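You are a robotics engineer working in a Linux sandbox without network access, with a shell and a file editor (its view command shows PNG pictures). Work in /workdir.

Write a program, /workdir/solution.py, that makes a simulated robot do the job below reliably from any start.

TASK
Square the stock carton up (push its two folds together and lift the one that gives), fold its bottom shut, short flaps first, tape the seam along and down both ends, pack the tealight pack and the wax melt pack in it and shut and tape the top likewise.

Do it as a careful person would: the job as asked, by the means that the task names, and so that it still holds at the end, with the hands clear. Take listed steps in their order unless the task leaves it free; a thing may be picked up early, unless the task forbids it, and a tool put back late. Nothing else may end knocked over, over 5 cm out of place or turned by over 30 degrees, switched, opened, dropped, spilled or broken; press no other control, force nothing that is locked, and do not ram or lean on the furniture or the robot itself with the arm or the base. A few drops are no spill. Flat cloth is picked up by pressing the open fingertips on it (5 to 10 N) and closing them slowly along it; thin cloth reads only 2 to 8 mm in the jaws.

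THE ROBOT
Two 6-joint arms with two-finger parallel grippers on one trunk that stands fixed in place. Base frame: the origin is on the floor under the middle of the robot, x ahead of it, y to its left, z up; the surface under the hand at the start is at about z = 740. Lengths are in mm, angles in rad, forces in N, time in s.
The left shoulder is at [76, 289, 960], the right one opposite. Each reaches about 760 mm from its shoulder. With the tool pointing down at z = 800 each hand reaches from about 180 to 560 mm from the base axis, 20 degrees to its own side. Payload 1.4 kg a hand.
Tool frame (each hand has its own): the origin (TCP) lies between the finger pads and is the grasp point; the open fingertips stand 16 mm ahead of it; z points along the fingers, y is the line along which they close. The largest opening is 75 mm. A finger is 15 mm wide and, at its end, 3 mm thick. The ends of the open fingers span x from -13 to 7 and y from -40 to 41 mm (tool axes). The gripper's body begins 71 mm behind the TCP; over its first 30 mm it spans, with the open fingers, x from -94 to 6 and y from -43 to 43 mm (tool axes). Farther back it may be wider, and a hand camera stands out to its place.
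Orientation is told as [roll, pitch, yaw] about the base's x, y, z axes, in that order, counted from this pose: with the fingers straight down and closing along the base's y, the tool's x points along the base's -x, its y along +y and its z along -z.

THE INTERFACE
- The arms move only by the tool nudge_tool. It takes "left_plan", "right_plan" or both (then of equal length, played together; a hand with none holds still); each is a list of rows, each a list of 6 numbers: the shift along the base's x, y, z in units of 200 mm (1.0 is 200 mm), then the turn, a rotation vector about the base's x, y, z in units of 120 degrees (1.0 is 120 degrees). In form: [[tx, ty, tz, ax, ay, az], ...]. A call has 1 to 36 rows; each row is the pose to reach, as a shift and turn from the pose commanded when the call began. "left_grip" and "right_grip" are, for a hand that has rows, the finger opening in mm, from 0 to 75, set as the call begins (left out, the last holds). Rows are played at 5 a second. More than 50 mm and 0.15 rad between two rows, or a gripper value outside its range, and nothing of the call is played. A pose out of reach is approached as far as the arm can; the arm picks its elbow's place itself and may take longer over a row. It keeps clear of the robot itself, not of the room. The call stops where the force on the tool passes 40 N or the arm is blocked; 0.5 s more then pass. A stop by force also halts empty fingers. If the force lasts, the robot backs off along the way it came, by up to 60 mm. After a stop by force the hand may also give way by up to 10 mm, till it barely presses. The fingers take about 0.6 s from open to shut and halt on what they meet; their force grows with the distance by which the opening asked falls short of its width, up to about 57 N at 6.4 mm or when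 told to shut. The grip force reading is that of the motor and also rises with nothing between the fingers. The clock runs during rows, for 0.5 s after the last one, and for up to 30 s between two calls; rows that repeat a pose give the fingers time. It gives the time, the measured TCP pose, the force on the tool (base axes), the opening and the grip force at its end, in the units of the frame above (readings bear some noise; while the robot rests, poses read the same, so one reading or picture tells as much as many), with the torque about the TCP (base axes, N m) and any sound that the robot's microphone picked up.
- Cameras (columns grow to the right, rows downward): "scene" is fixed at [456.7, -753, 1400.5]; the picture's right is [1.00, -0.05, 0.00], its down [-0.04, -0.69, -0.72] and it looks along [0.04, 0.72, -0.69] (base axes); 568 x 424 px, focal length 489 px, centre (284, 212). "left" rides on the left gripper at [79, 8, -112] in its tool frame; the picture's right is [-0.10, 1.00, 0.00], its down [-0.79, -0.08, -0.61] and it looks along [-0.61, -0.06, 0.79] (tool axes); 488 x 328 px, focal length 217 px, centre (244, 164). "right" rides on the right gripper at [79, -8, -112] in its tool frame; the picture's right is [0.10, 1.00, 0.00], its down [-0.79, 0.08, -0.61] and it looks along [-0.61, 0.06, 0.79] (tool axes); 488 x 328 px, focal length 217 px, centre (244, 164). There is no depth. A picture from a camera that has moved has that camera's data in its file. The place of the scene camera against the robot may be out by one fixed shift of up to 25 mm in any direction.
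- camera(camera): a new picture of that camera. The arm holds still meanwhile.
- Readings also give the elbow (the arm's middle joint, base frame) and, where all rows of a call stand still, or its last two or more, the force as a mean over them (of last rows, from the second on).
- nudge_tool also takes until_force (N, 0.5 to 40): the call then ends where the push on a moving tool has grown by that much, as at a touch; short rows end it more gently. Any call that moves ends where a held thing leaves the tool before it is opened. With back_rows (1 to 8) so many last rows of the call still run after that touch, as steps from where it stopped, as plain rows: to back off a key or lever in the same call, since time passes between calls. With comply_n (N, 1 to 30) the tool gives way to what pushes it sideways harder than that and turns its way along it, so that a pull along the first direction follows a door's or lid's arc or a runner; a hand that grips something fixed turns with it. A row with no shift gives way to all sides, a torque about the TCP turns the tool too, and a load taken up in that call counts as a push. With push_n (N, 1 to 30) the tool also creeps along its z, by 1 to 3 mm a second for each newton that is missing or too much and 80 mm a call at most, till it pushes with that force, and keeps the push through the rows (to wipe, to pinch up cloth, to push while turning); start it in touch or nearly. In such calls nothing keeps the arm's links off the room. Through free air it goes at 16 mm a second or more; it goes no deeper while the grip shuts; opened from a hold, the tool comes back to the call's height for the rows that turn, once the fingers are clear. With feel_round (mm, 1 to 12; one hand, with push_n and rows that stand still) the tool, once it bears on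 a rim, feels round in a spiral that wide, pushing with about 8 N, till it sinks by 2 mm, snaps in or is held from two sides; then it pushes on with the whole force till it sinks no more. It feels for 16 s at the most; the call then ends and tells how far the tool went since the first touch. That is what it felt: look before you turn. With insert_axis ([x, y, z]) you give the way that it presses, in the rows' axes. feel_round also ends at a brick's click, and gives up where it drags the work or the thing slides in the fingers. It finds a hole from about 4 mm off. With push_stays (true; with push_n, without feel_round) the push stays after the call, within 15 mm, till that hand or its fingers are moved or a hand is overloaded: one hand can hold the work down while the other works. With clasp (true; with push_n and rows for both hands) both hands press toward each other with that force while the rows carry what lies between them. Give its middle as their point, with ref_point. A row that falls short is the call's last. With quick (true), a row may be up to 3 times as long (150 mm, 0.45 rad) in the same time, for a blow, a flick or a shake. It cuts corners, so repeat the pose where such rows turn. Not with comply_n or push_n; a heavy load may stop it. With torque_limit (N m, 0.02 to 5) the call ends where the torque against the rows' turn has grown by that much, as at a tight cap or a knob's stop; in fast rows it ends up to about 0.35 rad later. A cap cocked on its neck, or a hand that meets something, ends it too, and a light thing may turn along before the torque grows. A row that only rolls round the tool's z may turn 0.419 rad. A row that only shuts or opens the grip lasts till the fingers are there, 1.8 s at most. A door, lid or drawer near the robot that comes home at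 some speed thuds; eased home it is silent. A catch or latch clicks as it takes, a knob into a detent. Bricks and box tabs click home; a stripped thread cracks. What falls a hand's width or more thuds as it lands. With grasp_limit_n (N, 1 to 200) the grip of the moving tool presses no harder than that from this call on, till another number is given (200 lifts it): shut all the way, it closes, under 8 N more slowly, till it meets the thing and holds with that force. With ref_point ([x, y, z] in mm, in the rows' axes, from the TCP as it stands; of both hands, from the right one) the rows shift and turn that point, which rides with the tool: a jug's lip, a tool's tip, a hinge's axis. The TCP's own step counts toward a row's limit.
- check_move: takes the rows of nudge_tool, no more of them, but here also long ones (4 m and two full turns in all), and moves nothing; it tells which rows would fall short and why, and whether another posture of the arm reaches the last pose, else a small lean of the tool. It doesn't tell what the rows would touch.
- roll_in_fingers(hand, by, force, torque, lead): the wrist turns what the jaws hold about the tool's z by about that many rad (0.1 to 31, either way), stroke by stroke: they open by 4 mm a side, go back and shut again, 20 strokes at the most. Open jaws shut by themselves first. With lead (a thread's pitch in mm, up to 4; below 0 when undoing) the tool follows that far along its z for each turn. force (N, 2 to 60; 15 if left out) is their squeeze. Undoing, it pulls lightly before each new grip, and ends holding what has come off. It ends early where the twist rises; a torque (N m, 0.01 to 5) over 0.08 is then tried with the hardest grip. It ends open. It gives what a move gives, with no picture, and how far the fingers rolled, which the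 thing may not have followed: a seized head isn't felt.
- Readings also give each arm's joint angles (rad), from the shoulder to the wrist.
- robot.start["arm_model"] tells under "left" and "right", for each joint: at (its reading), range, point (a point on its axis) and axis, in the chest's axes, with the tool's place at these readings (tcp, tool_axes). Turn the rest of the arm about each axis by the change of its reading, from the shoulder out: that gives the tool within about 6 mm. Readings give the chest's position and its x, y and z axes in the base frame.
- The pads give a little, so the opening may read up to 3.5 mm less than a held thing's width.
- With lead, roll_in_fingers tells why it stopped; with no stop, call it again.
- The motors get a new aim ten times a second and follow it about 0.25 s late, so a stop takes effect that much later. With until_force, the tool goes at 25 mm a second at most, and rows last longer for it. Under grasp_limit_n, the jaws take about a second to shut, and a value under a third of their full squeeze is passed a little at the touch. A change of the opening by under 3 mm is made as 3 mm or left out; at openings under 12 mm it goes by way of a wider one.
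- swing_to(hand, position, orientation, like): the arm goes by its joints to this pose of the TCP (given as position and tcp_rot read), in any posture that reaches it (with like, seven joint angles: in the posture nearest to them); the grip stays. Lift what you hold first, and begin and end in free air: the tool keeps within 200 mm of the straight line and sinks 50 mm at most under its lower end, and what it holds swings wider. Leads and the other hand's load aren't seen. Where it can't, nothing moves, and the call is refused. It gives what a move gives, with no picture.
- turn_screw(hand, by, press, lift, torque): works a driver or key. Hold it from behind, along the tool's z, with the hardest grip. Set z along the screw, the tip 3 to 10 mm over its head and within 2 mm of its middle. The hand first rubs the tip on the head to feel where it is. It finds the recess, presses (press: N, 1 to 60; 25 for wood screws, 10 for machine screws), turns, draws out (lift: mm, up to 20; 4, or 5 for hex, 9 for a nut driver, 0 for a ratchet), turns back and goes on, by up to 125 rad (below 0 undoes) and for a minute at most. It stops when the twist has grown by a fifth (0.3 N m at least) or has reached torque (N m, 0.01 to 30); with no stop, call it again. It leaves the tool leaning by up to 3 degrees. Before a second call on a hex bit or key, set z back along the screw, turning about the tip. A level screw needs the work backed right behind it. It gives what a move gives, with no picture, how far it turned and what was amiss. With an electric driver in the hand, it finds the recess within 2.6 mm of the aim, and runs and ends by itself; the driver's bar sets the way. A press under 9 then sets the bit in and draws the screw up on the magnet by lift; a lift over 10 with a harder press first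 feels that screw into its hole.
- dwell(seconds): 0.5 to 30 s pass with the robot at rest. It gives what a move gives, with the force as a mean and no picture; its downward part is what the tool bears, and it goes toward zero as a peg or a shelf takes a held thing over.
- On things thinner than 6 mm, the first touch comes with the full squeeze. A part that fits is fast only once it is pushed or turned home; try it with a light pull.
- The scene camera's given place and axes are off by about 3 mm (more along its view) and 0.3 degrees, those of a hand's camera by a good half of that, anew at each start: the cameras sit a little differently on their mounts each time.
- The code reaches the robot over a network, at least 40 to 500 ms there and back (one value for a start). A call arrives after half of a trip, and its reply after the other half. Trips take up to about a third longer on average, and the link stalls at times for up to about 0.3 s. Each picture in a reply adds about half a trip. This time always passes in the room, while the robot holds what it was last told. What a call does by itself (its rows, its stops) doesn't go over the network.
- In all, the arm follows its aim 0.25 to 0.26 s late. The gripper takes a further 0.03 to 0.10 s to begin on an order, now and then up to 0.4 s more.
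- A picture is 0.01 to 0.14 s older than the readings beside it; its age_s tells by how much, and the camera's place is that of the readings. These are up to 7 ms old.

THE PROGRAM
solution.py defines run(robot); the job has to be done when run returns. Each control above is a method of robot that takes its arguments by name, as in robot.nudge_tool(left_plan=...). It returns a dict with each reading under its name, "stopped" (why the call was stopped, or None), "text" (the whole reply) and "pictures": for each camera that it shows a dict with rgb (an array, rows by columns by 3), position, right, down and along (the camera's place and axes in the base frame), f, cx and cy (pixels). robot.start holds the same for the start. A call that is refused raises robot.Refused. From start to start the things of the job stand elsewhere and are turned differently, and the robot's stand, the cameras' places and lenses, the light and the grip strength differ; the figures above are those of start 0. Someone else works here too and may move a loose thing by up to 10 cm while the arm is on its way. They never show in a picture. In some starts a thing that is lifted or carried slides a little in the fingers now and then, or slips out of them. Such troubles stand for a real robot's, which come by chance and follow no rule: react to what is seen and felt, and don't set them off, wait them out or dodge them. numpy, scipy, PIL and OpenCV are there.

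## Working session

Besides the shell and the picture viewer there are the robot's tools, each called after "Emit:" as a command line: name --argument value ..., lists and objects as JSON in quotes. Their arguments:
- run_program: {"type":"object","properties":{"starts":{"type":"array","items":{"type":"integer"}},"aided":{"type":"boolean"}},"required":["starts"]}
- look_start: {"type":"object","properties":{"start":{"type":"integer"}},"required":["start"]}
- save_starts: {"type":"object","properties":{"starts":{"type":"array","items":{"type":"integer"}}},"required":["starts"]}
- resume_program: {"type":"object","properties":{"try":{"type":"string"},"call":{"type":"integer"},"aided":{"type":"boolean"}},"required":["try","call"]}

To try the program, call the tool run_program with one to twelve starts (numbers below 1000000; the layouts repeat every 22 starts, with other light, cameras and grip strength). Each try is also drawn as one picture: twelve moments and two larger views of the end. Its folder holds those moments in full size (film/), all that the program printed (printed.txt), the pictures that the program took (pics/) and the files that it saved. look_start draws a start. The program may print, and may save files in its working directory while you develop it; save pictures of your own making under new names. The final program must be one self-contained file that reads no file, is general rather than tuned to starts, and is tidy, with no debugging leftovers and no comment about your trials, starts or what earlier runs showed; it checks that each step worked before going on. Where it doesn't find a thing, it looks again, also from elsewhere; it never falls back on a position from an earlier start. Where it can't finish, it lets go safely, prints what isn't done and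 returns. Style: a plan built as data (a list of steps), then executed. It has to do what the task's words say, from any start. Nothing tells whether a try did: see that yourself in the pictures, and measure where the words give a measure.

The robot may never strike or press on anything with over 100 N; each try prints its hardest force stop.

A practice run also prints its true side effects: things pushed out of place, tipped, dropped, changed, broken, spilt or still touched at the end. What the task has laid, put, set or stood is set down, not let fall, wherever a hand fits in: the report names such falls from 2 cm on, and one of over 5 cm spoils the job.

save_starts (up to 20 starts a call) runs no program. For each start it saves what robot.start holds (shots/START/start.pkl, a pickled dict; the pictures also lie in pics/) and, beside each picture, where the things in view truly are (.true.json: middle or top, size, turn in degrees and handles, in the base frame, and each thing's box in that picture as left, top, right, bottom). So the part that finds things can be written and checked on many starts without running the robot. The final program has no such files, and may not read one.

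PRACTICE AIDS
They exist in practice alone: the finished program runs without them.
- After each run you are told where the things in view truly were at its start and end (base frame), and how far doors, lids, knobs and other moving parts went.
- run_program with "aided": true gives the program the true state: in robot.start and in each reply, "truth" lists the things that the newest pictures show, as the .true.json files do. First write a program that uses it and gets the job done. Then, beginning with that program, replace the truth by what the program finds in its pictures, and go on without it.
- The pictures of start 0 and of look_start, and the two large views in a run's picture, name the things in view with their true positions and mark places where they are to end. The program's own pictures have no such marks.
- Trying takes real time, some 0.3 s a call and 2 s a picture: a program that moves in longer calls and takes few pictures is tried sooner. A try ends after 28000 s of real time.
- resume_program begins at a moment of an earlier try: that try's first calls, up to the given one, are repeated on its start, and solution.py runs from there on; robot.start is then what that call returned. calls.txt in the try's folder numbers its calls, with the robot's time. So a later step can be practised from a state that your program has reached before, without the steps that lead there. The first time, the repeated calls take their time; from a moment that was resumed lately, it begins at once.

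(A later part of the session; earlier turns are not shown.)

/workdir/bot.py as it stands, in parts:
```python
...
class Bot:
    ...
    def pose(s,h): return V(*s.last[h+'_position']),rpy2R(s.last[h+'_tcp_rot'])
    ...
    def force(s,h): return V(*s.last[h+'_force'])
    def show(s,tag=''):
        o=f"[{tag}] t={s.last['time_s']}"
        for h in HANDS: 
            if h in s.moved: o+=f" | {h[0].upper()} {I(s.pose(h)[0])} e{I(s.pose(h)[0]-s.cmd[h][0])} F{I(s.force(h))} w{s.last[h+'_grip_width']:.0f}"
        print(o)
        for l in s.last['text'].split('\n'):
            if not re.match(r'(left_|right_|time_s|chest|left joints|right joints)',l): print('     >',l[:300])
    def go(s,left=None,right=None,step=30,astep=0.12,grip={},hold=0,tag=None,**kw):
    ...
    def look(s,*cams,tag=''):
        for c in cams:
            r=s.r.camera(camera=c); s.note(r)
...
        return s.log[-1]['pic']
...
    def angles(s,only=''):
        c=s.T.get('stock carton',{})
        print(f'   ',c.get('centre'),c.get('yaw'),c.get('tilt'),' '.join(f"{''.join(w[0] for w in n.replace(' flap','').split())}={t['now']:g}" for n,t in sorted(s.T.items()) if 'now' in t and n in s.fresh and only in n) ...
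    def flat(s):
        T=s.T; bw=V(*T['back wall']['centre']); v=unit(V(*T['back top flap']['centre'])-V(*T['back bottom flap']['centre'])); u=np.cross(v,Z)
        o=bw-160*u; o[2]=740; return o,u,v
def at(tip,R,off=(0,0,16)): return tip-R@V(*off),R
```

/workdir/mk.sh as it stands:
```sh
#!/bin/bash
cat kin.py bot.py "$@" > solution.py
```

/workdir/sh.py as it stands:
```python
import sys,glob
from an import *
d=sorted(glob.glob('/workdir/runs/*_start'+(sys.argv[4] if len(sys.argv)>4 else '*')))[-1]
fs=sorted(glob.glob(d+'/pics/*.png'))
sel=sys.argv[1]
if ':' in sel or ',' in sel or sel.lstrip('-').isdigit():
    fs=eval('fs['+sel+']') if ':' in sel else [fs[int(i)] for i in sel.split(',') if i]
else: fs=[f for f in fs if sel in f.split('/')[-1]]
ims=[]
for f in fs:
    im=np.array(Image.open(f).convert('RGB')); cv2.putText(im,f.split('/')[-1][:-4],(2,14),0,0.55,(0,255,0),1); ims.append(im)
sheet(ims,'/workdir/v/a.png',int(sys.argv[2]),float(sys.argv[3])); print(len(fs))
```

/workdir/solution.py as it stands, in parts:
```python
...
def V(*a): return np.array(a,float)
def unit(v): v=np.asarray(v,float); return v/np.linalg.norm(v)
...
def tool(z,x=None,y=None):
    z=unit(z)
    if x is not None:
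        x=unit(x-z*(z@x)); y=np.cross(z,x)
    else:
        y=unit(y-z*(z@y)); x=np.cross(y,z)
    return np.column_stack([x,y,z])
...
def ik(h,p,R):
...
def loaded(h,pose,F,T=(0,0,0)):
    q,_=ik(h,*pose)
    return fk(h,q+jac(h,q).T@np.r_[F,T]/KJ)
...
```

Emit:
run_program --starts '[9]' --aided true

```text
start 9: the program ran to its end; ended at 62 s after 61 calls; force stops 1, the hardest at 40 N; side effects: wk carton right is still touched; picture: runs/008_start9/film.png
truly, at the start (base frame, mm): stock carton middle [473.0, -70.0, 742.0], turned -90.0 degrees; tealight pack middle [422.0, 255.0, 760.0], turned 95.0 degrees; stock carton inside top [428.0, -70.0, 823.0], turned -90.0 degrees; wax melt pack middle [617.0, 223.0, 758.0], turned -167.0 degrees; blue tape gun middle [502.0, -491.0, 769.0], turned 10.0 degrees; stock carton back bottom flap middle [382.0, -230.0, 751.0], turned to 0.0 degrees (shut 90.0, open 0.0); stock carton back wall middle [473.0, -230.0, 751.0], turned to 178.0 degrees (shut 90.0, open 0.0); stock carton back top flap middle [564.0, -230.0, 751.0], turned to 0.0 degrees (shut 90.0, open 0.0)
truly, at the end (base frame, mm): stock carton middle [460.0, -133.0, 753.0], turned -90.0 degrees; tealight pack middle [422.0, 255.0, 760.0], turned 95.0 degrees; wax melt pack middle [617.0, 223.0, 758.0], turned -167.0 degrees; stock carton right wall middle [459.0, -242.0, 846.0], turned to 85.7 degrees (shut 90.0, open 0.0); stock carton right bottom flap middle [372.0, -241.0, 845.0], turned to 1.0 degrees (shut 90.0, open 0.0); stock carton front bottom flap middle [368.0, -133.0, 753.0], turned to 0.1 degrees (shut 90.0, open 0.0); stock carton left wall middle [460.0, -20.0, 824.0], turned to 85.7 degrees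 (shut 90.0, open 0.0); stock carton right top flap middle [547.0, -243.0, 845.0], turned to 0.1 degrees (shut 90.0, open 0.0); stock carton left top flap middle [548.0, -20.0, 824.0], turned to -0.1 degrees (shut 90.0, open 0.0); stock carton front top flap middle [551.0, -134.0, 753.0], turned to 0.8 degrees (shut 90.0, open 0.0); stock carton left bottom flap middle [373.0, -19.0, 824.0], turned to -0.1 degrees (shut 90.0, open 0.0); stock carton back wall middle [460.0, -129.0, 916.0], turned to 94.3 degrees (shut 90.0, open 0.0); stock carton back bottom flap middle [368.0, -129.0, 916.0], turned to 0.1 degrees (shut 90.0, open 0.0); stock carton back top flap middle [551.0, -129.0, 916.0], turned to 0.1 degrees (shut 90.0, open 0.0); blue tape gun middle [502.0, -491.0, 769.0], turned 10.0 degrees; carton leaflet middle [867.0, -150.0, 873.0], turned -90.0 degrees
truly, parts that move: stock carton back bottom flap turns from 90 (shut) to 0 (open) degrees: 0 at the start, 0 to 0.1 on the way, 0.1 at the end; stock carton back wall turns from 90 (shut) to 0 (open) degrees: 178 at the start, 45 to 178 on the way, 94.3 at the end; stock carton back top flap turns from 90 (shut) to 0 (open) degrees: 0 at the start, 0 to 0.1 on the way, 0.1 at the end; stock carton left wall turns from 90 (shut) to 0 (open) degrees: 2 at the start, 2 to 135 on the way, 85.7 at the end; stock carton left bottom flap turns from 90 (shut) to 0 (open) degrees: 0 at the start, -0.1 to 0 on the way, -0.1 at the end; stock carton left top flap turns from 90 (shut) to 0 (open) degrees: 0 at the start, -0.1 to 0 on the way, -0.1 at the end; stock carton front bottom flap turns from 90 (shut) to 0 (open) degrees: 0 at the start, 0 to 0.1 on the way, 0.1 at the end; stock carton front top flap turns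 from 90 (shut) to 0 (open) degrees: 0 at the start, 0 to 0.8 on the way, 0.8 at the end
```

```bash
cd /workdir; ./last.sh; python3 sh.py 10,11,12,15,16,22 3 0.9
```

```text
/workdir/runs/008_start9
[above] t=4.5 | L (468,81,852) e(-3,5,0) F(-8,1,0) w0 | R (464,-371,855) e(-5,-1,3) F(-7,4,1) w0
[down] t=6.5 | L (475,65,758) e(4,2,8) F(-0,3,4) w0 | R (471,-365,760) e(2,-4,6) F(-1,0,2) w0
[5] t=8.3 | L (472,53,759) e(4,21,-2) F(-5,7,4) w0 | R (469,-349,758) e(8,-22,-2) F(3,-8,1) w0
    [473.0, -70.0, 742.0] -90.0 0 bw=178 lw=2
[20] t=10.8 | L (470,49,760) e(16,70,-35) F(-1,21,4) w0 | R (468,-344,759) e(31,-78,-23) F(2,-22,1) w0
    [473.0, -71.0, 742.0] -90.0 0 bw=178 lw=2
[32] t=13.2 | L (469,46,762) e(34,103,-64) F(-3,31,3) w0 | R (467,-340,760) e(48,-115,-45) F(-0,-30,1) w0
    [474.0, -70.0, 742.0] -90.0 0 bw=178 lw=2
[l40] t=14.9 | L (468,50,769) e(38,102,-77) F(5,27,-4) w0 | R (465,-335,760) e(41,-112,-55) F(-3,-27,-2) w0
    [473.0, -65.0, 746.0] -91.0 2 bw=176.1 lw=3.9
[l110] t=16.9 | L (452,50,835) e(25,90,-44) F(1,25,3) w0 | R (479,-318,801) e(46,-105,-36) F(-3,-28,6) w0
    [464.0, -60.0, 779.0] -85.0 20 bw=142.5 lw=37.5
[back] t=19.6 | L (465,54,762) e(31,111,-63) F(-2,33,7) w0 | R (476,-328,787) e(57,-103,-17) F(-3,-27,8) w0
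    [473.0, -61.0, 742.0] -88.0 0 bw=167.1 lw=12.9 rw=12.9
[back] t=23.4 | L (477,56,758) e(7,17,2) F(-6,6,4) w0 | R (469,-347,763) e(5,-11,6) F(-2,-2,2) w0
    [479.0, -68.0, 742.0] -91.0 0 bw=176.2 lw=3.8 rw=3.8
[down] t=24.9 | L (480,60,758) e(-0,-5,8) F(-8,-1,4) w0 | R (469,-355,762) e(1,4,4) F(-2,1,0) w0
[5] t=26.7 | L (480,55,759) e(3,20,-2) F(-4,8,3) w0 | R (468,-347,760) e(7,-23,-3) F(2,-7,1) w0
    [480.0, -69.0, 742.0] -91.0 0 bw=176.8 lw=3.2 rw=3.2
[20] t=29.2 | L (478,51,760) e(19,70,-35) F(-5,21,4) w0 | R (468,-342,759) e(28,-78,-25) F(-0,-19,-0) w0
    [480.0, -69.0, 742.0] -91.0 0 bw=177.3 lw=2.7 rw=2.7
[32] t=31.6 | L (477,48,762) e(39,104,-62) F(-1,31,2) w0 | R (466,-338,759) e(44,-114,-47) F(-1,-30,0) w0
    [481.0, -69.0, 742.0] -92.0 0 bw=177.4 lw=2.6 rw=2.6
[r40] t=33.4 | L (482,46,764) e(42,106,-77) F(-2,31,-1) w0 | R (463,-333,802) e(42,-108,-33) F(-2,-29,6) w0
    [484.0, -70.0, 743.0] -93.0 1 bw=161.2 lw=18.8 rw=18.8
[r110] t=35.5 | L (455,-48,844) e(10,14,-22) F(3,4,-2) w0 | R (422,-229,886) e(1,-8,7) F(-5,-2,4) w0
    [447.0, -166.0, 790.0] -106.0 26 bw=45 lw=135 rw=135
[back] t=38.6 | L (452,-35,807) e(14,22,-17) F(0,7,-1) w0 | R (425,-227,834) e(2,-4,27) F(-4,-4,8) w0
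    [446.0, -157.0, 771.0] -104.0 16 bw=45 lw=135 rw=135
[stopped stopped in row 8 (left hand): the force on the tool passed its limit at 40 N (the readings are from after the stop); the commanded pose is now the measured one] t=41.0 | L (458,-9,790) e(-20,-51,34) F(2,-1,-1) w0 | R (442,-276,789) e(-23,57,28) F(1,-1,-1) w0
     > stops so far: 1, the hardest at 40 N
     > stopped in row 8 (left hand): the force on the tool passed its limit at 40 N (the readings are from after the stop); the commanded pose is now the measured one
    [448.0, -151.0, 742.0] -100.0 0 bw=88.4 lw=91.6 rw=91.6
[down] t=44.2 | L (498,134,759) e(0,-9,9) F(-10,-2,3) w0 | R (421,-274,752) e(-1,2,0) F(1,-4,1) w0
     > stops so far: 1, the hardest at 40 N
[5] t=46.0 | L (489,113,760) e(3,2,3) F(0,1,1) w0 | R (420,-248,755) e(-2,-1,-4) F(2,-2,-2) w0
     > stops so far: 1, the hardest at 40 N
    [451.0, -127.0, 742.0] -101.0 0 bw=95.8 lw=84.2 rw=84.2
[20] t=48.6 | L (457,62,783) e(3,4,2) F(-3,1,1) w0 | R (412,-201,781) e(-2,-0,-3) F(-0,-2,-1) w0
     > stops so far: 1, the hardest at 40 N
    [458.0, -79.0, 742.0] -103.0 0 bw=97.1 lw=82.9 rw=82.9
[32] t=51.0 | L (448,55,789) e(23,32,-14) F(3,12,2) w0 | R (409,-195,785) e(6,-27,-21) F(-0,-12,1) w0
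     > stops so far: 1, the hardest at 40 N
    [467.0, -76.0, 744.0] -98.0 1 bw=96.8 lw=83.2 rw=83.2
[r40] t=52.7 | L (430,26,809) e(0,6,-9) F(6,2,-1) w0 | R (401,-173,828) e(1,-4,-7) F(3,-3,-2) w0
     > stops so far: 1, the hardest at 40 N
    [457.0, -100.0, 799.0] -94.0 31 bw=117 lw=63 rw=63
[r110] t=54.9 | L (433,21,828) e(-4,4,-13) F(-1,0,-2) w0 | R (395,-164,874) e(-5,1,-5) F(-1,-1,-3) w0
     > stops so far: 1, the hardest at 40 N
    [451.0, -109.0, 821.0] -94.0 47 bw=116.8 lw=63.2 rw=63.2
[back] t=57.9 | L (431,24,810) e(6,1,8) F(0,2,2) w0 | R (402,-166,810) e(-1,2,3) F(-3,-0,3) w0
     > stops so far: 1, the hardest at 40 N
    [455.0, -120.0, 803.0] -92.0 34 bw=99.3 lw=80.7 rw=80.7
[back] t=61.7 | L (486,112,759) e(-4,-7,5) F(-3,-2,2) w0 | R (423,-249,760) e(-0,4,4) F(1,1,1) w0
     > stops so far: 1, the hardest at 40 N
    [460.0, -133.0, 753.0] -90.0 6 bw=94.3 lw=85.7 rw=85.7
6
```

View /workdir/v/a.png

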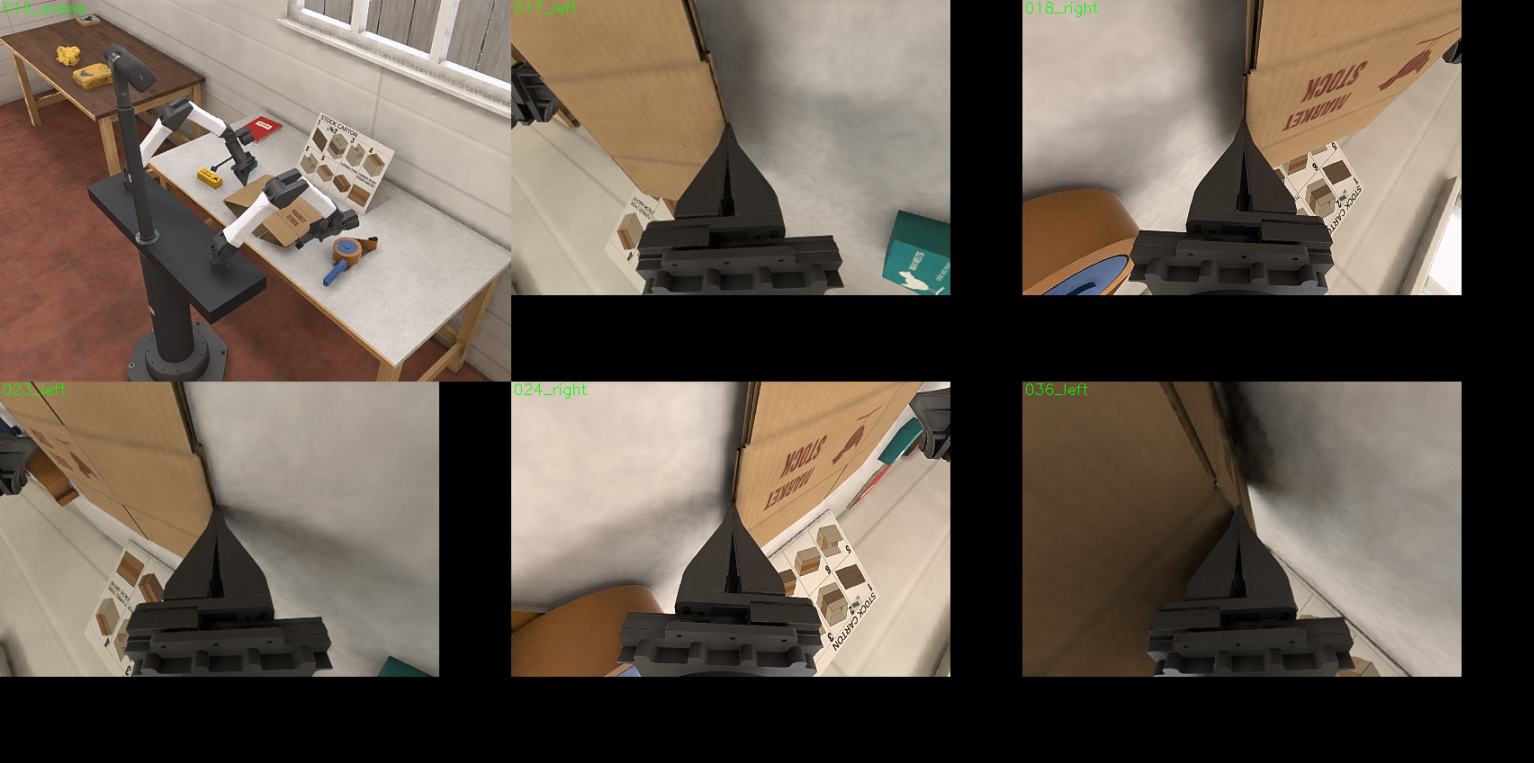

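```bash
cd /workdir
python3 - <<'E'
s=open('/workdir/bot.py').read()
s=s.replace("left joints|right joints)","left joints|right joints|stops so far|stopped in)")
s=s.replace("def at(tip","""    def tip(s,h): p,R=s.pose(h); return p+16*R[:,2]
def sind(a): return np.sin(np.radians(a))
def cosd(a): return np.cos(np.radians(a))
def at(tip""")
open('/workdir/bot.py','w').write(s)
E
cat > sq.py <<'E'
def square(b,o,u,v,watch=True):
    RL=tool(0.9*u+0.15*v-Z,x=-v)
    def RR(a): return tool(-np.interp(a,[0,30,100],[0.6,0.5,-0.1])*u+np.interp(a,[0,100],[0.45,0.8])*v-Z,x=-v)
    pl=o-110*u; pr=o+270*u
    b.go(left=at(pl-25*u+100*Z,RL),right=at(pr+20*u+100*Z,RR(0)),grip={'left':0,'right':0},tag='above')
    b.go(left=at(pl-12*u-2*Z,RL),right=at(pr+12*u-2*Z,RR(0)),tag='down',step=15)
    def fold(a): return pl+(220+160*cosd(a))*u+160*sind(a)*Z
    def push(a,F,tag,lift=0):
        B=fold(a)+lift*Z; d=unit(B-pl)
        b.go(left=loaded('left',at(pl,RL),F*(d@u)*u-2*Z),right=loaded('right',at(B-4*Z*(a<5),RR(a)),-F*d),tag=tag,step=10,hold=1)
        return np.linalg.norm(b.tip('right')-b.tip('left')),-b.force('right')@-d
    push(2,5,'5'); D0,_=push(2,20,'20'); F=24; a=2; lead=10
    for k in range(40):
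        D,f=push(min(a+lead,140),F,f'F{F:.0f}')
        f=abs(f)
        Dt=380+(D-D0)+0.6*(f-20)
        an=np.degrees(np.arccos(np.clip((Dt**2-220**2-160**2)/(2*220*160),-1,1)))
        if watch: b.look('scene'); b.angles('wall')
        print('     est',round(an),'D',round(Dt),'f',round(f,1))
        F=min(f+3,F+2,36) if an>25 else min(F+2,36); a=max(a,an)
        if a>128: break
    for aa in (115,100,90): 
        push(aa,(aa-90)/5,'back')
    b.go(left=at(pl-50*u+30*Z,RL),right=at(fold(90)+50*u+20*Z,RR(90)),step=15,tag='away')
    b.look('scene'); b.angles('wall')
E
cat > e2.py <<'E'
def run(robot):
    b=Bot(robot); b.look('scene','left','right')
    square(b,*b.flat()); b.save()
E
./mk.sh sq.py e2.py; python3 dry.py 9; python3 - <<'E'
import os; os.chdir('/tmp')
exec(open('/workdir/solution.py').read())
u=-Y;v=X;pl=V(473,40,740)
def RR(a): return tool(-np.interp(a,[0,30,100],[0.6,0.5,-0.1])*u+np.interp(a,[0,100],[0.45,0.8])*v-Z,x=-v)
for a,F in ((2,36),(30,36),(60,28),(90,20),(120,16),(140,16)):
    B=pl+(220+160*cosd(a))*u+160*sind(a)*Z; q,m=ik('right',*loaded('right',at(B,RR(a)),-F*unit(B-pl))); os.write(1,f'{a} {np.round(q,2)} {m:.2f}\n'.encode())
E
```

```text
dry ok
2 [-0.1  0.8  1.8  0.6  0.5 -0. ] 0.43
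30 [-0.1  0.6  2.   0.6  0.6  0.1] 0.55
60 [0.1 0.3 2.  0.4 1.  0.2] 0.96
90 [0.4 0.3 2.  0.4 1.5 0.3] 1.09
120 [0.6 0.5 1.8 0.4 1.8 0.5] 1.17
140 [0.7 0.6 1.7 0.3 1.8 0.6] 1.22
```

```bash
cd /workdir && ls && cat kin.py bot.py
```

```text
an.py
bot.py
dry.py
e1.py
e2.py
kin.py
last.sh
lib0.py
mk.sh
mont.py
pics
runs
sh.py
shots
solution.py
sq.py
start0
tab.py
v
import numpy as np
from scipy.spatial.transform import Rotation as Rot
DOWN=np.diag([-1.,1.,-1.])
X,Y,Z=np.eye(3)
def V(*a): return np.array(a,float)
def unit(v): v=np.asarray(v,float); return v/np.linalg.norm(v)
def rpy2R(r): return Rot.from_euler('xyz',r).as_matrix()@DOWN
def R2rpy(R): return Rot.from_matrix(R@DOWN.T).as_euler('xyz')
def rot(axis,deg): return Rot.from_rotvec(unit(axis)*np.radians(deg)).as_matrix()
def tool(z,x=None,y=None):
    z=unit(z)
    if x is not None:
        x=unit(x-z*(z@x)); y=np.cross(z,x)
    else:
        y=unit(y-z*(z@y)); x=np.cross(y,z)
    return np.column_stack([x,y,z])
BASE={'left':V(60,300,960),'right':V(60,-300,960)}
SGN={'left':-1,'right':1}
LIM=np.array([[-2.583,3.019],[-1.536,2.059],[0.035,3.054],[-1.536,1.536],[0.035,3.107],[-2.059,2.059]])
L1,L2,OFF,L3,L4,CR=264.,252.2,0.2403,73.9,166.4,44.2
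def rz(a): c,s=np.cos(a),np.sin(a); return np.array([[c,-s,0],[s,c,0],[0,0,1]])
def ry(a): c,s=np.cos(a),np.sin(a); return np.array([[c,0,s],[0,1,0],[-s,0,c]])
def rx(a): c,s=np.cos(a),np.sin(a); return np.array([[1,0,0],[0,c,-s],[0,s,c]])
def fk(h,q,full=False):
    g=SGN[h]
    A=rz(g*q[0]); S=BASE[h]+A@V(20,0,0)
    E=S+A@ry(q[1])@V(0,0,L1)
    P=E+A@ry(q[1]+q[2]-OFF)@V(0,0,L2)
    B=A@ry(q[1]+q[2]+q[3]); W=P+B@V(0,0,L3)
    C=B@rx(g*(q[4]-np.pi/2))
    R=C@rz(g*q[5])
    p=W+R@V(CR,0,L4)
    if full: return p,R,[BASE[h],S,E,P,W,W],[g*Z,A[:,1],A[:,1],A[:,1],g*B[:,0],g*C[:,2]]
    return p,R
def ik(h,p,R):
    g=SGN[h]; W=p-R@V(CR,0,L4)-BASE[h]
    a=np.arctan2(W[1],W[0]); Rl=rz(-a)@R; z=Rl[:,2]
    yaw=np.arcsin(np.clip(-z[1],-1,1)); pit=np.arctan2(z[0],z[2])
    if pit<-1: pit+=2*np.pi
    M=(ry(pit)@rx(yaw)).T@Rl; roll=np.arctan2(M[1,0],M[0,0])
    r=np.hypot(W[0],W[1])-20-L3*np.sin(pit); zz=W[2]-L3*np.cos(pit)
    d=np.hypot(r,zz); c=(d*d-L1*L1-L2*L2)/(2*L1*L2)
    e=np.arccos(np.clip(c,-1,1))
    q2=np.arctan2(r,zz)-np.arctan2(L2*np.sin(e),L1+L2*np.cos(e)); q4=e+OFF
    q=V(g*a,q2,q4,pit-q2-q4,np.pi/2+g*yaw,g*roll)
    m=min((q-LIM[:,0]).min(),(LIM[:,1]-q).min(),(L1+L2-d)/100)
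    return q,m
def q6(j): return np.delete(np.array(j,float),2)
KJ=V(80,80,80,10,10,10)
def jac(h,q):
    p,R,P,A=fk(h,q,True)
    return np.array([np.r_[np.cross(a,p-o)/1000,a] for o,a in zip(P,A)]).T
def loaded(h,pose,F,T=(0,0,0)):
    q,_=ik(h,*pose)
    return fk(h,q+jac(h,q).T@np.r_[F,T]/KJ)
import pickle, time, re
HANDS=('left','right')
def rotvec(R): return Rot.from_matrix(R).as_rotvec()
def fromvec(w): return Rot.from_rotvec(w).as_matrix()
def between(a,b,t): return a[0]+(b[0]-a[0])*t, fromvec(rotvec(b[1]@a[1].T)*t)@a[1]
_out=open('out.txt','w')
def print(*a): _out.write(' '.join(str(x) for x in a)+'\n'); _out.flush()
np.set_printoptions(precision=1,suppress=True,linewidth=200)
def I(v): return '('+','.join('%.0f'%x for x in v)+')'
class Bot:
    def __init__(s,robot,resume=None):
        s.mem={}
        s.r=robot; s.last=robot.start; s.log=[]; s.T={}; s.moved=HANDS
        if 'left_position' not in s.last: s.last=robot.dwell(seconds=0.5)
        s.cmd={h:s.pose(h) for h in HANDS}; s.note(robot.start); s.hist={}
        if resume:
            try:
                H=pickle.load(open(f'/workdir/runs/{resume}/hist.pkl','rb')); t=max(k for k in H if k<=s.last['time_s']+0.01); s.cmd=H[t][0]; s.mem=H[t][1]
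            except Exception as e: print('no hist',e)
    def note(s,r):
        s.fresh=[t['name'].replace('stock carton ','') for t in r.get('truth') or []]
        for t in r.get('truth') or []: s.T[t['name'].replace('stock carton ','')]=t
    def pose(s,h): return V(*s.last[h+'_position']),rpy2R(s.last[h+'_tcp_rot'])
    def q(s,h): return q6(s.last[h+'_joint angles'])
    def force(s,h): return V(*s.last[h+'_force'])
    def show(s,tag=''):
        o=f"[{tag}] t={s.last['time_s']}"
        for h in HANDS: 
            if h in s.moved: o+=f" | {h[0].upper()} {I(s.pose(h)[0])} e{I(s.pose(h)[0]-s.cmd[h][0])} F{I(s.force(h))} w{s.last[h+'_grip_width']:.0f}"
        print(o)
        for l in s.last['text'].split('\n'):
            if not re.match(r'(left_|right_|time_s|chest|left joints|right joints|stops so far|stopped in)',l): print('     >',l[:300])
    def go(s,left=None,right=None,step=30,astep=0.12,grip={},hold=0,tag=None,**kw):
        tg={h:(v if isinstance(v,list) else [v]) for h,v in(('left',left),('right',right)) if v is not None}
        s.moved=list(tg)
        m=max(len(v) for v in tg.values())
        tg={h:[s.cmd[h]]+[(V(*p),R) for p,R in v]+[(V(*v[-1][0]),v[-1][1])]*(m-len(v)) for h,v in tg.items()}
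        rows={h:[] for h in tg}
        for i in range(m):
            n=1
            for h,v in tg.items():
                n=max(n,int(np.ceil(np.linalg.norm(v[i+1][0]-v[i][0])/step)),int(np.ceil(np.linalg.norm(rotvec(v[i+1][1]@v[i][1].T))/astep)))
            for h,v in tg.items(): rows[h]+=[between(v[i],v[i+1],k/n) for k in range(1,n+1)]
        for h in rows: rows[h]+=[rows[h][-1]]*hold
        for h in rows:
            bad=[(k,np.round(ik(h,*p)[0],2)) for k,p in enumerate(rows[h]) if ik(h,*p)[1]<0]
            if bad: print('  !! out of reach',tag,h,len(bad),'of',len(rows[h]),bad[0][0],[float(x) for x in bad[0][1]],[float(x) for x in bad[-1][1]])
        N=len(next(iter(rows.values())))
        for k in range(0,N,36):
            a=dict(kw)
            for h in rows:
                p0,R0=s.cmd[h]
                a[h+'_plan']=[[float(x) for x in np.r_[(p-p0)/200,rotvec(R@R0.T)/np.radians(120)]] for p,R in rows[h][k:k+36]]
                if h in grip and k==0: a[h+'_grip']=grip[h]
                s.cmd[h]=rows[h][k:k+36][-1]
            s.last=s.r.nudge_tool(**a); s.note(s.last)
            if 'out of reach' in s.last['text']:
                s.show('REACH'); s.save(); raise RuntimeError('reach')
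            if s.last['stopped']:
                s.show('stopped '+str(s.last['stopped']))
                for h in rows: s.cmd[h]=s.pose(h)
                s.hist[s.last['time_s']]=(dict(s.cmd),dict(s.mem)); return False
            s.hist[s.last['time_s']]=(dict(s.cmd),dict(s.mem))
        if tag is not None: s.show(tag)
        return True
    def shift(s,h,d,**kw): return s.go(**{h:(s.cmd[h][0]+d,s.cmd[h][1])},**kw)
    def grip(s,hold=3,**g):
        kw={k:g.pop(k) for k in list(g) if k not in HANDS}
        return s.go(**{h:s.cmd[h] for h in g},grip=g,hold=hold,**kw)
    def look(s,*cams,tag=''):
        for c in cams:
            r=s.r.camera(camera=c); s.note(r)
            s.log.append(dict(cam=c,tag=tag,cmd=dict(s.cmd),pic=r['pictures'][c],truth=r.get('truth'),state={k:v for k,v in s.last.items() if k not in('pictures','truth','text')}))
        return s.log[-1]['pic']
    def save(s): pickle.dump(s.hist,open('hist.pkl','wb')); pickle.dump(s.log,open('log.pkl','wb'))
    def angles(s,only=''):
        c=s.T.get('stock carton',{})
        print(f'   ',c.get('centre'),c.get('yaw'),c.get('tilt'),' '.join(f"{''.join(w[0] for w in n.replace(' flap','').split())}={t['now']:g}" for n,t in sorted(s.T.items()) if 'now' in t and n in s.fresh and only in n))
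    def flat(s):
        T=s.T; bw=V(*T['back wall']['centre']); v=unit(V(*T['back top flap']['centre'])-V(*T['back bottom flap']['centre'])); u=np.cross(v,Z)
        o=bw-160*u; o[2]=740; return o,u,v
    def tip(s,h): p,R=s.pose(h); return p+16*R[:,2]
def sind(a): return np.sin(np.radians(a))
def cosd(a): return np.cos(np.radians(a))
def at(tip,R,off=(0,0,16)): return tip-R@V(*off),R
```

```bash
cd /workdir && cat sq.py e2.py mk.sh dry.py last.sh sh.py an.py
```

```text
def square(b,o,u,v,watch=True):
    RL=tool(0.9*u+0.15*v-Z,x=-v)
    def RR(a): return tool(-np.interp(a,[0,30,100],[0.6,0.5,-0.1])*u+np.interp(a,[0,100],[0.45,0.8])*v-Z,x=-v)
    pl=o-110*u; pr=o+270*u
    b.go(left=at(pl-25*u+100*Z,RL),right=at(pr+20*u+100*Z,RR(0)),grip={'left':0,'right':0},tag='above')
    b.go(left=at(pl-12*u-2*Z,RL),right=at(pr+12*u-2*Z,RR(0)),tag='down',step=15)
    def fold(a): return pl+(220+160*cosd(a))*u+160*sind(a)*Z
    def push(a,F,tag,lift=0):
        B=fold(a)+lift*Z; d=unit(B-pl)
        b.go(left=loaded('left',at(pl,RL),F*(d@u)*u-2*Z),right=loaded('right',at(B-4*Z*(a<5),RR(a)),-F*d),tag=tag,step=10,hold=1)
        return np.linalg.norm(b.tip('right')-b.tip('left')),-b.force('right')@-d
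    push(2,5,'5'); D0,_=push(2,20,'20'); F=24; a=2; lead=10
    for k in range(40):
        D,f=push(min(a+lead,140),F,f'F{F:.0f}')
        f=abs(f)
        Dt=380+(D-D0)+0.6*(f-20)
        an=np.degrees(np.arccos(np.clip((Dt**2-220**2-160**2)/(2*220*160),-1,1)))
        if watch: b.look('scene'); b.angles('wall')
        print('     est',round(an),'D',round(Dt),'f',round(f,1))
        F=min(f+3,F+2,36) if an>25 else min(F+2,36); a=max(a,an)
        if a>128: break
    for aa in (115,100,90): 
        push(aa,(aa-90)/5,'back')
    b.go(left=at(pl-50*u+30*Z,RL),right=at(fold(90)+50*u+20*Z,RR(90)),step=15,tag='away')
    b.look('scene'); b.angles('wall')
def run(robot):
    b=Bot(robot); b.look('scene','left','right')
    square(b,*b.flat()); b.save()
#!/bin/bash
cat kin.py bot.py "$@" > solution.py
import sys,os,pickle,json,runpy,glob
from kin import *
class Fake:
    class Refused(Exception): pass
    def __init__(s,i):
        if i.isdigit():
            s.start=pickle.load(open(f'/workdir/shots/{int(i)%22}/start.pkl','rb'))
            s.start['truth']=[t for c in ('scene','left','right') for t in json.load(open(f'/workdir/shots/{int(i)%22}/pics/000_{c}.true.json'))['things']]
        else:
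            log=pickle.load(open(i+'/log.pkl','rb')); k=int(sys.argv[2]) if len(sys.argv)>2 else -1
            s.start=dict(log[k]['state'],truth=[t for e in log[:k]+[log[k]] for t in e['truth']],text='',pictures={c:log[k]['pic'] for c in('scene','left','right')})
        s.s=dict(s.start)
    def nudge_tool(s,**a):
        s.s=dict(s.s)
        for h in('left','right'):
            if h+'_plan' in a:
                r=V(*a[h+'_plan'][-1]); p=V(*s.s[h+'_position'])+r[:3]*200; R=Rot.from_rotvec(r[3:]*np.radians(120)).as_matrix()@rpy2R(s.s[h+'_tcp_rot'])
                s.s[h+'_position']=list(p); s.s[h+'_tcp_rot']=list(R2rpy(R)); s.s[h+'_joint angles']=list(np.insert(ik(h,p,R)[0],2,0))
        return s.s
    def swing_to(s,hand,position,orientation,**k):
        s.s=dict(s.s); s.s[hand+'_position']=position; s.s[hand+'_tcp_rot']=orientation; return s.s
    def camera(s,camera): return dict(s.start,truth=s.start['truth'])
    def dwell(s,seconds): return s.s
os.makedirs('/tmp/dry',exist_ok=True); f=Fake(sys.argv[1]); os.chdir('/tmp/dry')
try: runpy.run_path('/workdir/solution.py')['run'](f)
finally:
    for l in open('out.txt'):
        if '!!' in l: print(l.rstrip())
print('dry ok')
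#!/bin/bash
d=$(ls -d /workdir/runs/*_start${1:-*} | sort | tail -1); echo $d; cat $d/out.txt
import sys,glob
from an import *
d=sorted(glob.glob('/workdir/runs/*_start'+(sys.argv[4] if len(sys.argv)>4 else '*')))[-1]
fs=sorted(glob.glob(d+'/pics/*.png'))
sel=sys.argv[1]
if ':' in sel or ',' in sel or sel.lstrip('-').isdigit():
    fs=eval('fs['+sel+']') if ':' in sel else [fs[int(i)] for i in sel.split(',') if i]
else: fs=[f for f in fs if sel in f.split('/')[-1]]
ims=[]
for f in fs:
    im=np.array(Image.open(f).convert('RGB')); cv2.putText(im,f.split('/')[-1][:-4],(2,14),0,0.55,(0,255,0),1); ims.append(im)
sheet(ims,'/workdir/v/a.png',int(sys.argv[2]),float(sys.argv[3])); print(len(fs))
import pickle,cv2,sys
from kin import *
from scipy.optimize import least_squares
from PIL import Image
np.set_printoptions(precision=2,suppress=True,linewidth=200)
def cam(p): return V(*p['position']),np.column_stack([p['right'],p['down'],p['along']])
def proj(p,P,C=None):
    c,R=C or cam(p); q=(np.atleast_2d(P)-c)@R
    return np.column_stack([p['cx']+p['f']*q[:,0]/q[:,2],p['cy']+p['f']*q[:,1]/q[:,2]])
def merged(log):
    T={}
    for e in log:
        for t in e['truth'] or []: T[t['name'].replace('stock carton ','')]=t
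    return T
def sheet(ims,out,cols=3,s=1):
    h=max(i.shape[0] for i in ims);w=max(i.shape[1] for i in ims)
    W=np.zeros((h*((len(ims)+cols-1)//cols),w*cols,3),np.uint8)
    for j,i in enumerate(ims): W[(j//cols)*h:(j//cols)*h+i.shape[0],(j%cols)*w:(j%cols)*w+i.shape[1]]=i
    if s!=1: W=cv2.resize(W,None,fx=s,fy=s,interpolation=cv2.INTER_CUBIC if s>1 else cv2.INTER_AREA)
    Image.fromarray(W).save(out)
import json
def load(path):
    p=json.load(open(path+'.json')); p['rgb']=np.array(Image.open(path+'.png').convert('RGB')); return p
def rectify(p,o,a,b,n=(400,300),s=0.5,C=None):
    i,j=np.meshgrid(np.arange(n[0])-n[0]/2,np.arange(n[1])-n[1]/2)
    P=o+i.reshape(-1,1)*s*a-j.reshape(-1,1)*s*b
    uv=(proj(p,P,C)-0.5).astype(np.float32).reshape(n[1],n[0],2)
    return cv2.remap(p['rgb'],uv[...,0],uv[...,1],cv2.INTER_CUBIC)
def grid(im,s,step=20):
    im=im.copy();h,w=im.shape[:2]
    for k in range(-20,21):
        x=int(w/2+k*step/s);y=int(h/2-k*step/s)
        for kk in range(-20,21): cv2.circle(im,(x,int(h/2-kk*step/s)),1,(255,0,0),-1)
        cv2.putText(im,str(k*step),(x-10,12),0,0.35,(255,0,0)); cv2.putText(im,str(k*step),(0,y+4),0,0.35,(255,0,0))
    return im
```

Emit:
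run_program --starts '[9]' --aided true

```text
start 9: the program ran to its end; ended at 68 s after 92 calls; force stops 0; side effects: none; picture: runs/009_start9/film.png
truly, at the start (base frame, mm): stock carton middle [473.0, -70.0, 742.0], turned -90.0 degrees; tealight pack middle [422.0, 255.0, 760.0], turned 95.0 degrees; stock carton inside top [428.0, -70.0, 823.0], turned -90.0 degrees; wax melt pack middle [617.0, 223.0, 758.0], turned -167.0 degrees; blue tape gun middle [502.0, -491.0, 769.0], turned 10.0 degrees; stock carton back bottom flap middle [382.0, -230.0, 751.0], turned to 0.0 degrees (shut 90.0, open 0.0); stock carton back wall middle [473.0, -230.0, 751.0], turned to 178.0 degrees (shut 90.0, open 0.0); stock carton back top flap middle [564.0, -230.0, 751.0], turned to 0.0 degrees (shut 90.0, open 0.0)
truly, at the end (base frame, mm): stock carton middle [462.0, -93.0, 742.0], turned -97.0 degrees; tealight pack middle [422.0, 255.0, 760.0], turned 95.0 degrees; stock carton left wall middle [474.0, 9.0, 823.0], turned to 83.2 degrees (shut 90.0, open 0.0); stock carton right wall middle [447.0, -213.0, 823.0], turned to 83.2 degrees (shut 90.0, open 0.0); stock carton back wall middle [459.0, -111.0, 904.0], turned to 96.8 degrees (shut 90.0, open 0.0); stock carton left bottom flap middle [388.0, 20.0, 823.0], turned to -0.2 degrees (shut 90.0, open 0.0); stock carton right top flap middle [534.0, -224.0, 823.0], turned to -0.3 degrees (shut 90.0, open 0.0); stock carton back top flap middle [550.0, -123.0, 905.0], turned to -1.1 degrees (shut 90.0, open 0.0); stock carton left top flap middle [561.0, -3.0, 823.0], turned to 1.3 degrees (shut 90.0, open 0.0); stock carton right bottom flap middle [360.0, -202.0, 823.0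], turned to -0.4 degrees (shut 90.0, open 0.0); stock carton back bottom flap middle [369.0, -100.0, 904.0], turned to 0.0 degrees (shut 90.0, open 0.0); stock carton front bottom flap middle [371.0, -81.0, 742.0], turned to 0.6 degrees (shut 90.0, open 0.0); stock carton front top flap middle [552.0, -104.0, 742.0], turned to 0.8 degrees (shut 90.0, open 0.0); blue tape gun middle [502.0, -491.0, 769.0], turned 10.0 degrees; carton leaflet middle [867.0, -150.0, 873.0], turned -90.0 degrees
truly, parts that move: stock carton back bottom flap turns from 90 (shut) to 0 (open) degrees: 0 at the start, 0 to 0 on the way, 0 at the end; stock carton back wall turns from 90 (shut) to 0 (open) degrees: 178 at the start, 45 to 178 on the way, 96.8 at the end; stock carton back top flap turns from 90 (shut) to 0 (open) degrees: 0 at the start, -1.1 to 0 on the way, -1.1 at the end; stock carton left wall turns from 90 (shut) to 0 (open) degrees: 2 at the start, 2 to 135 on the way, 83.2 at the end; stock carton left bottom flap turns from 90 (shut) to 0 (open) degrees: 0 at the start, -0.2 to 0 on the way, -0.2 at the end; stock carton left top flap turns from 90 (shut) to 0 (open) degrees: 0 at the start, 0 to 1.4 on the way, 1.3 at the end; stock carton front bottom flap turns from 90 (shut) to 0 (open) degrees: 0 at the start, 0 to 0.6 on the way, 0.6 at the end; stock carton front top flap turns from 90 (shut) to 0 (open) degrees: 0 at the start, 0 to 0.8 on the way, 0.8 at the end
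```

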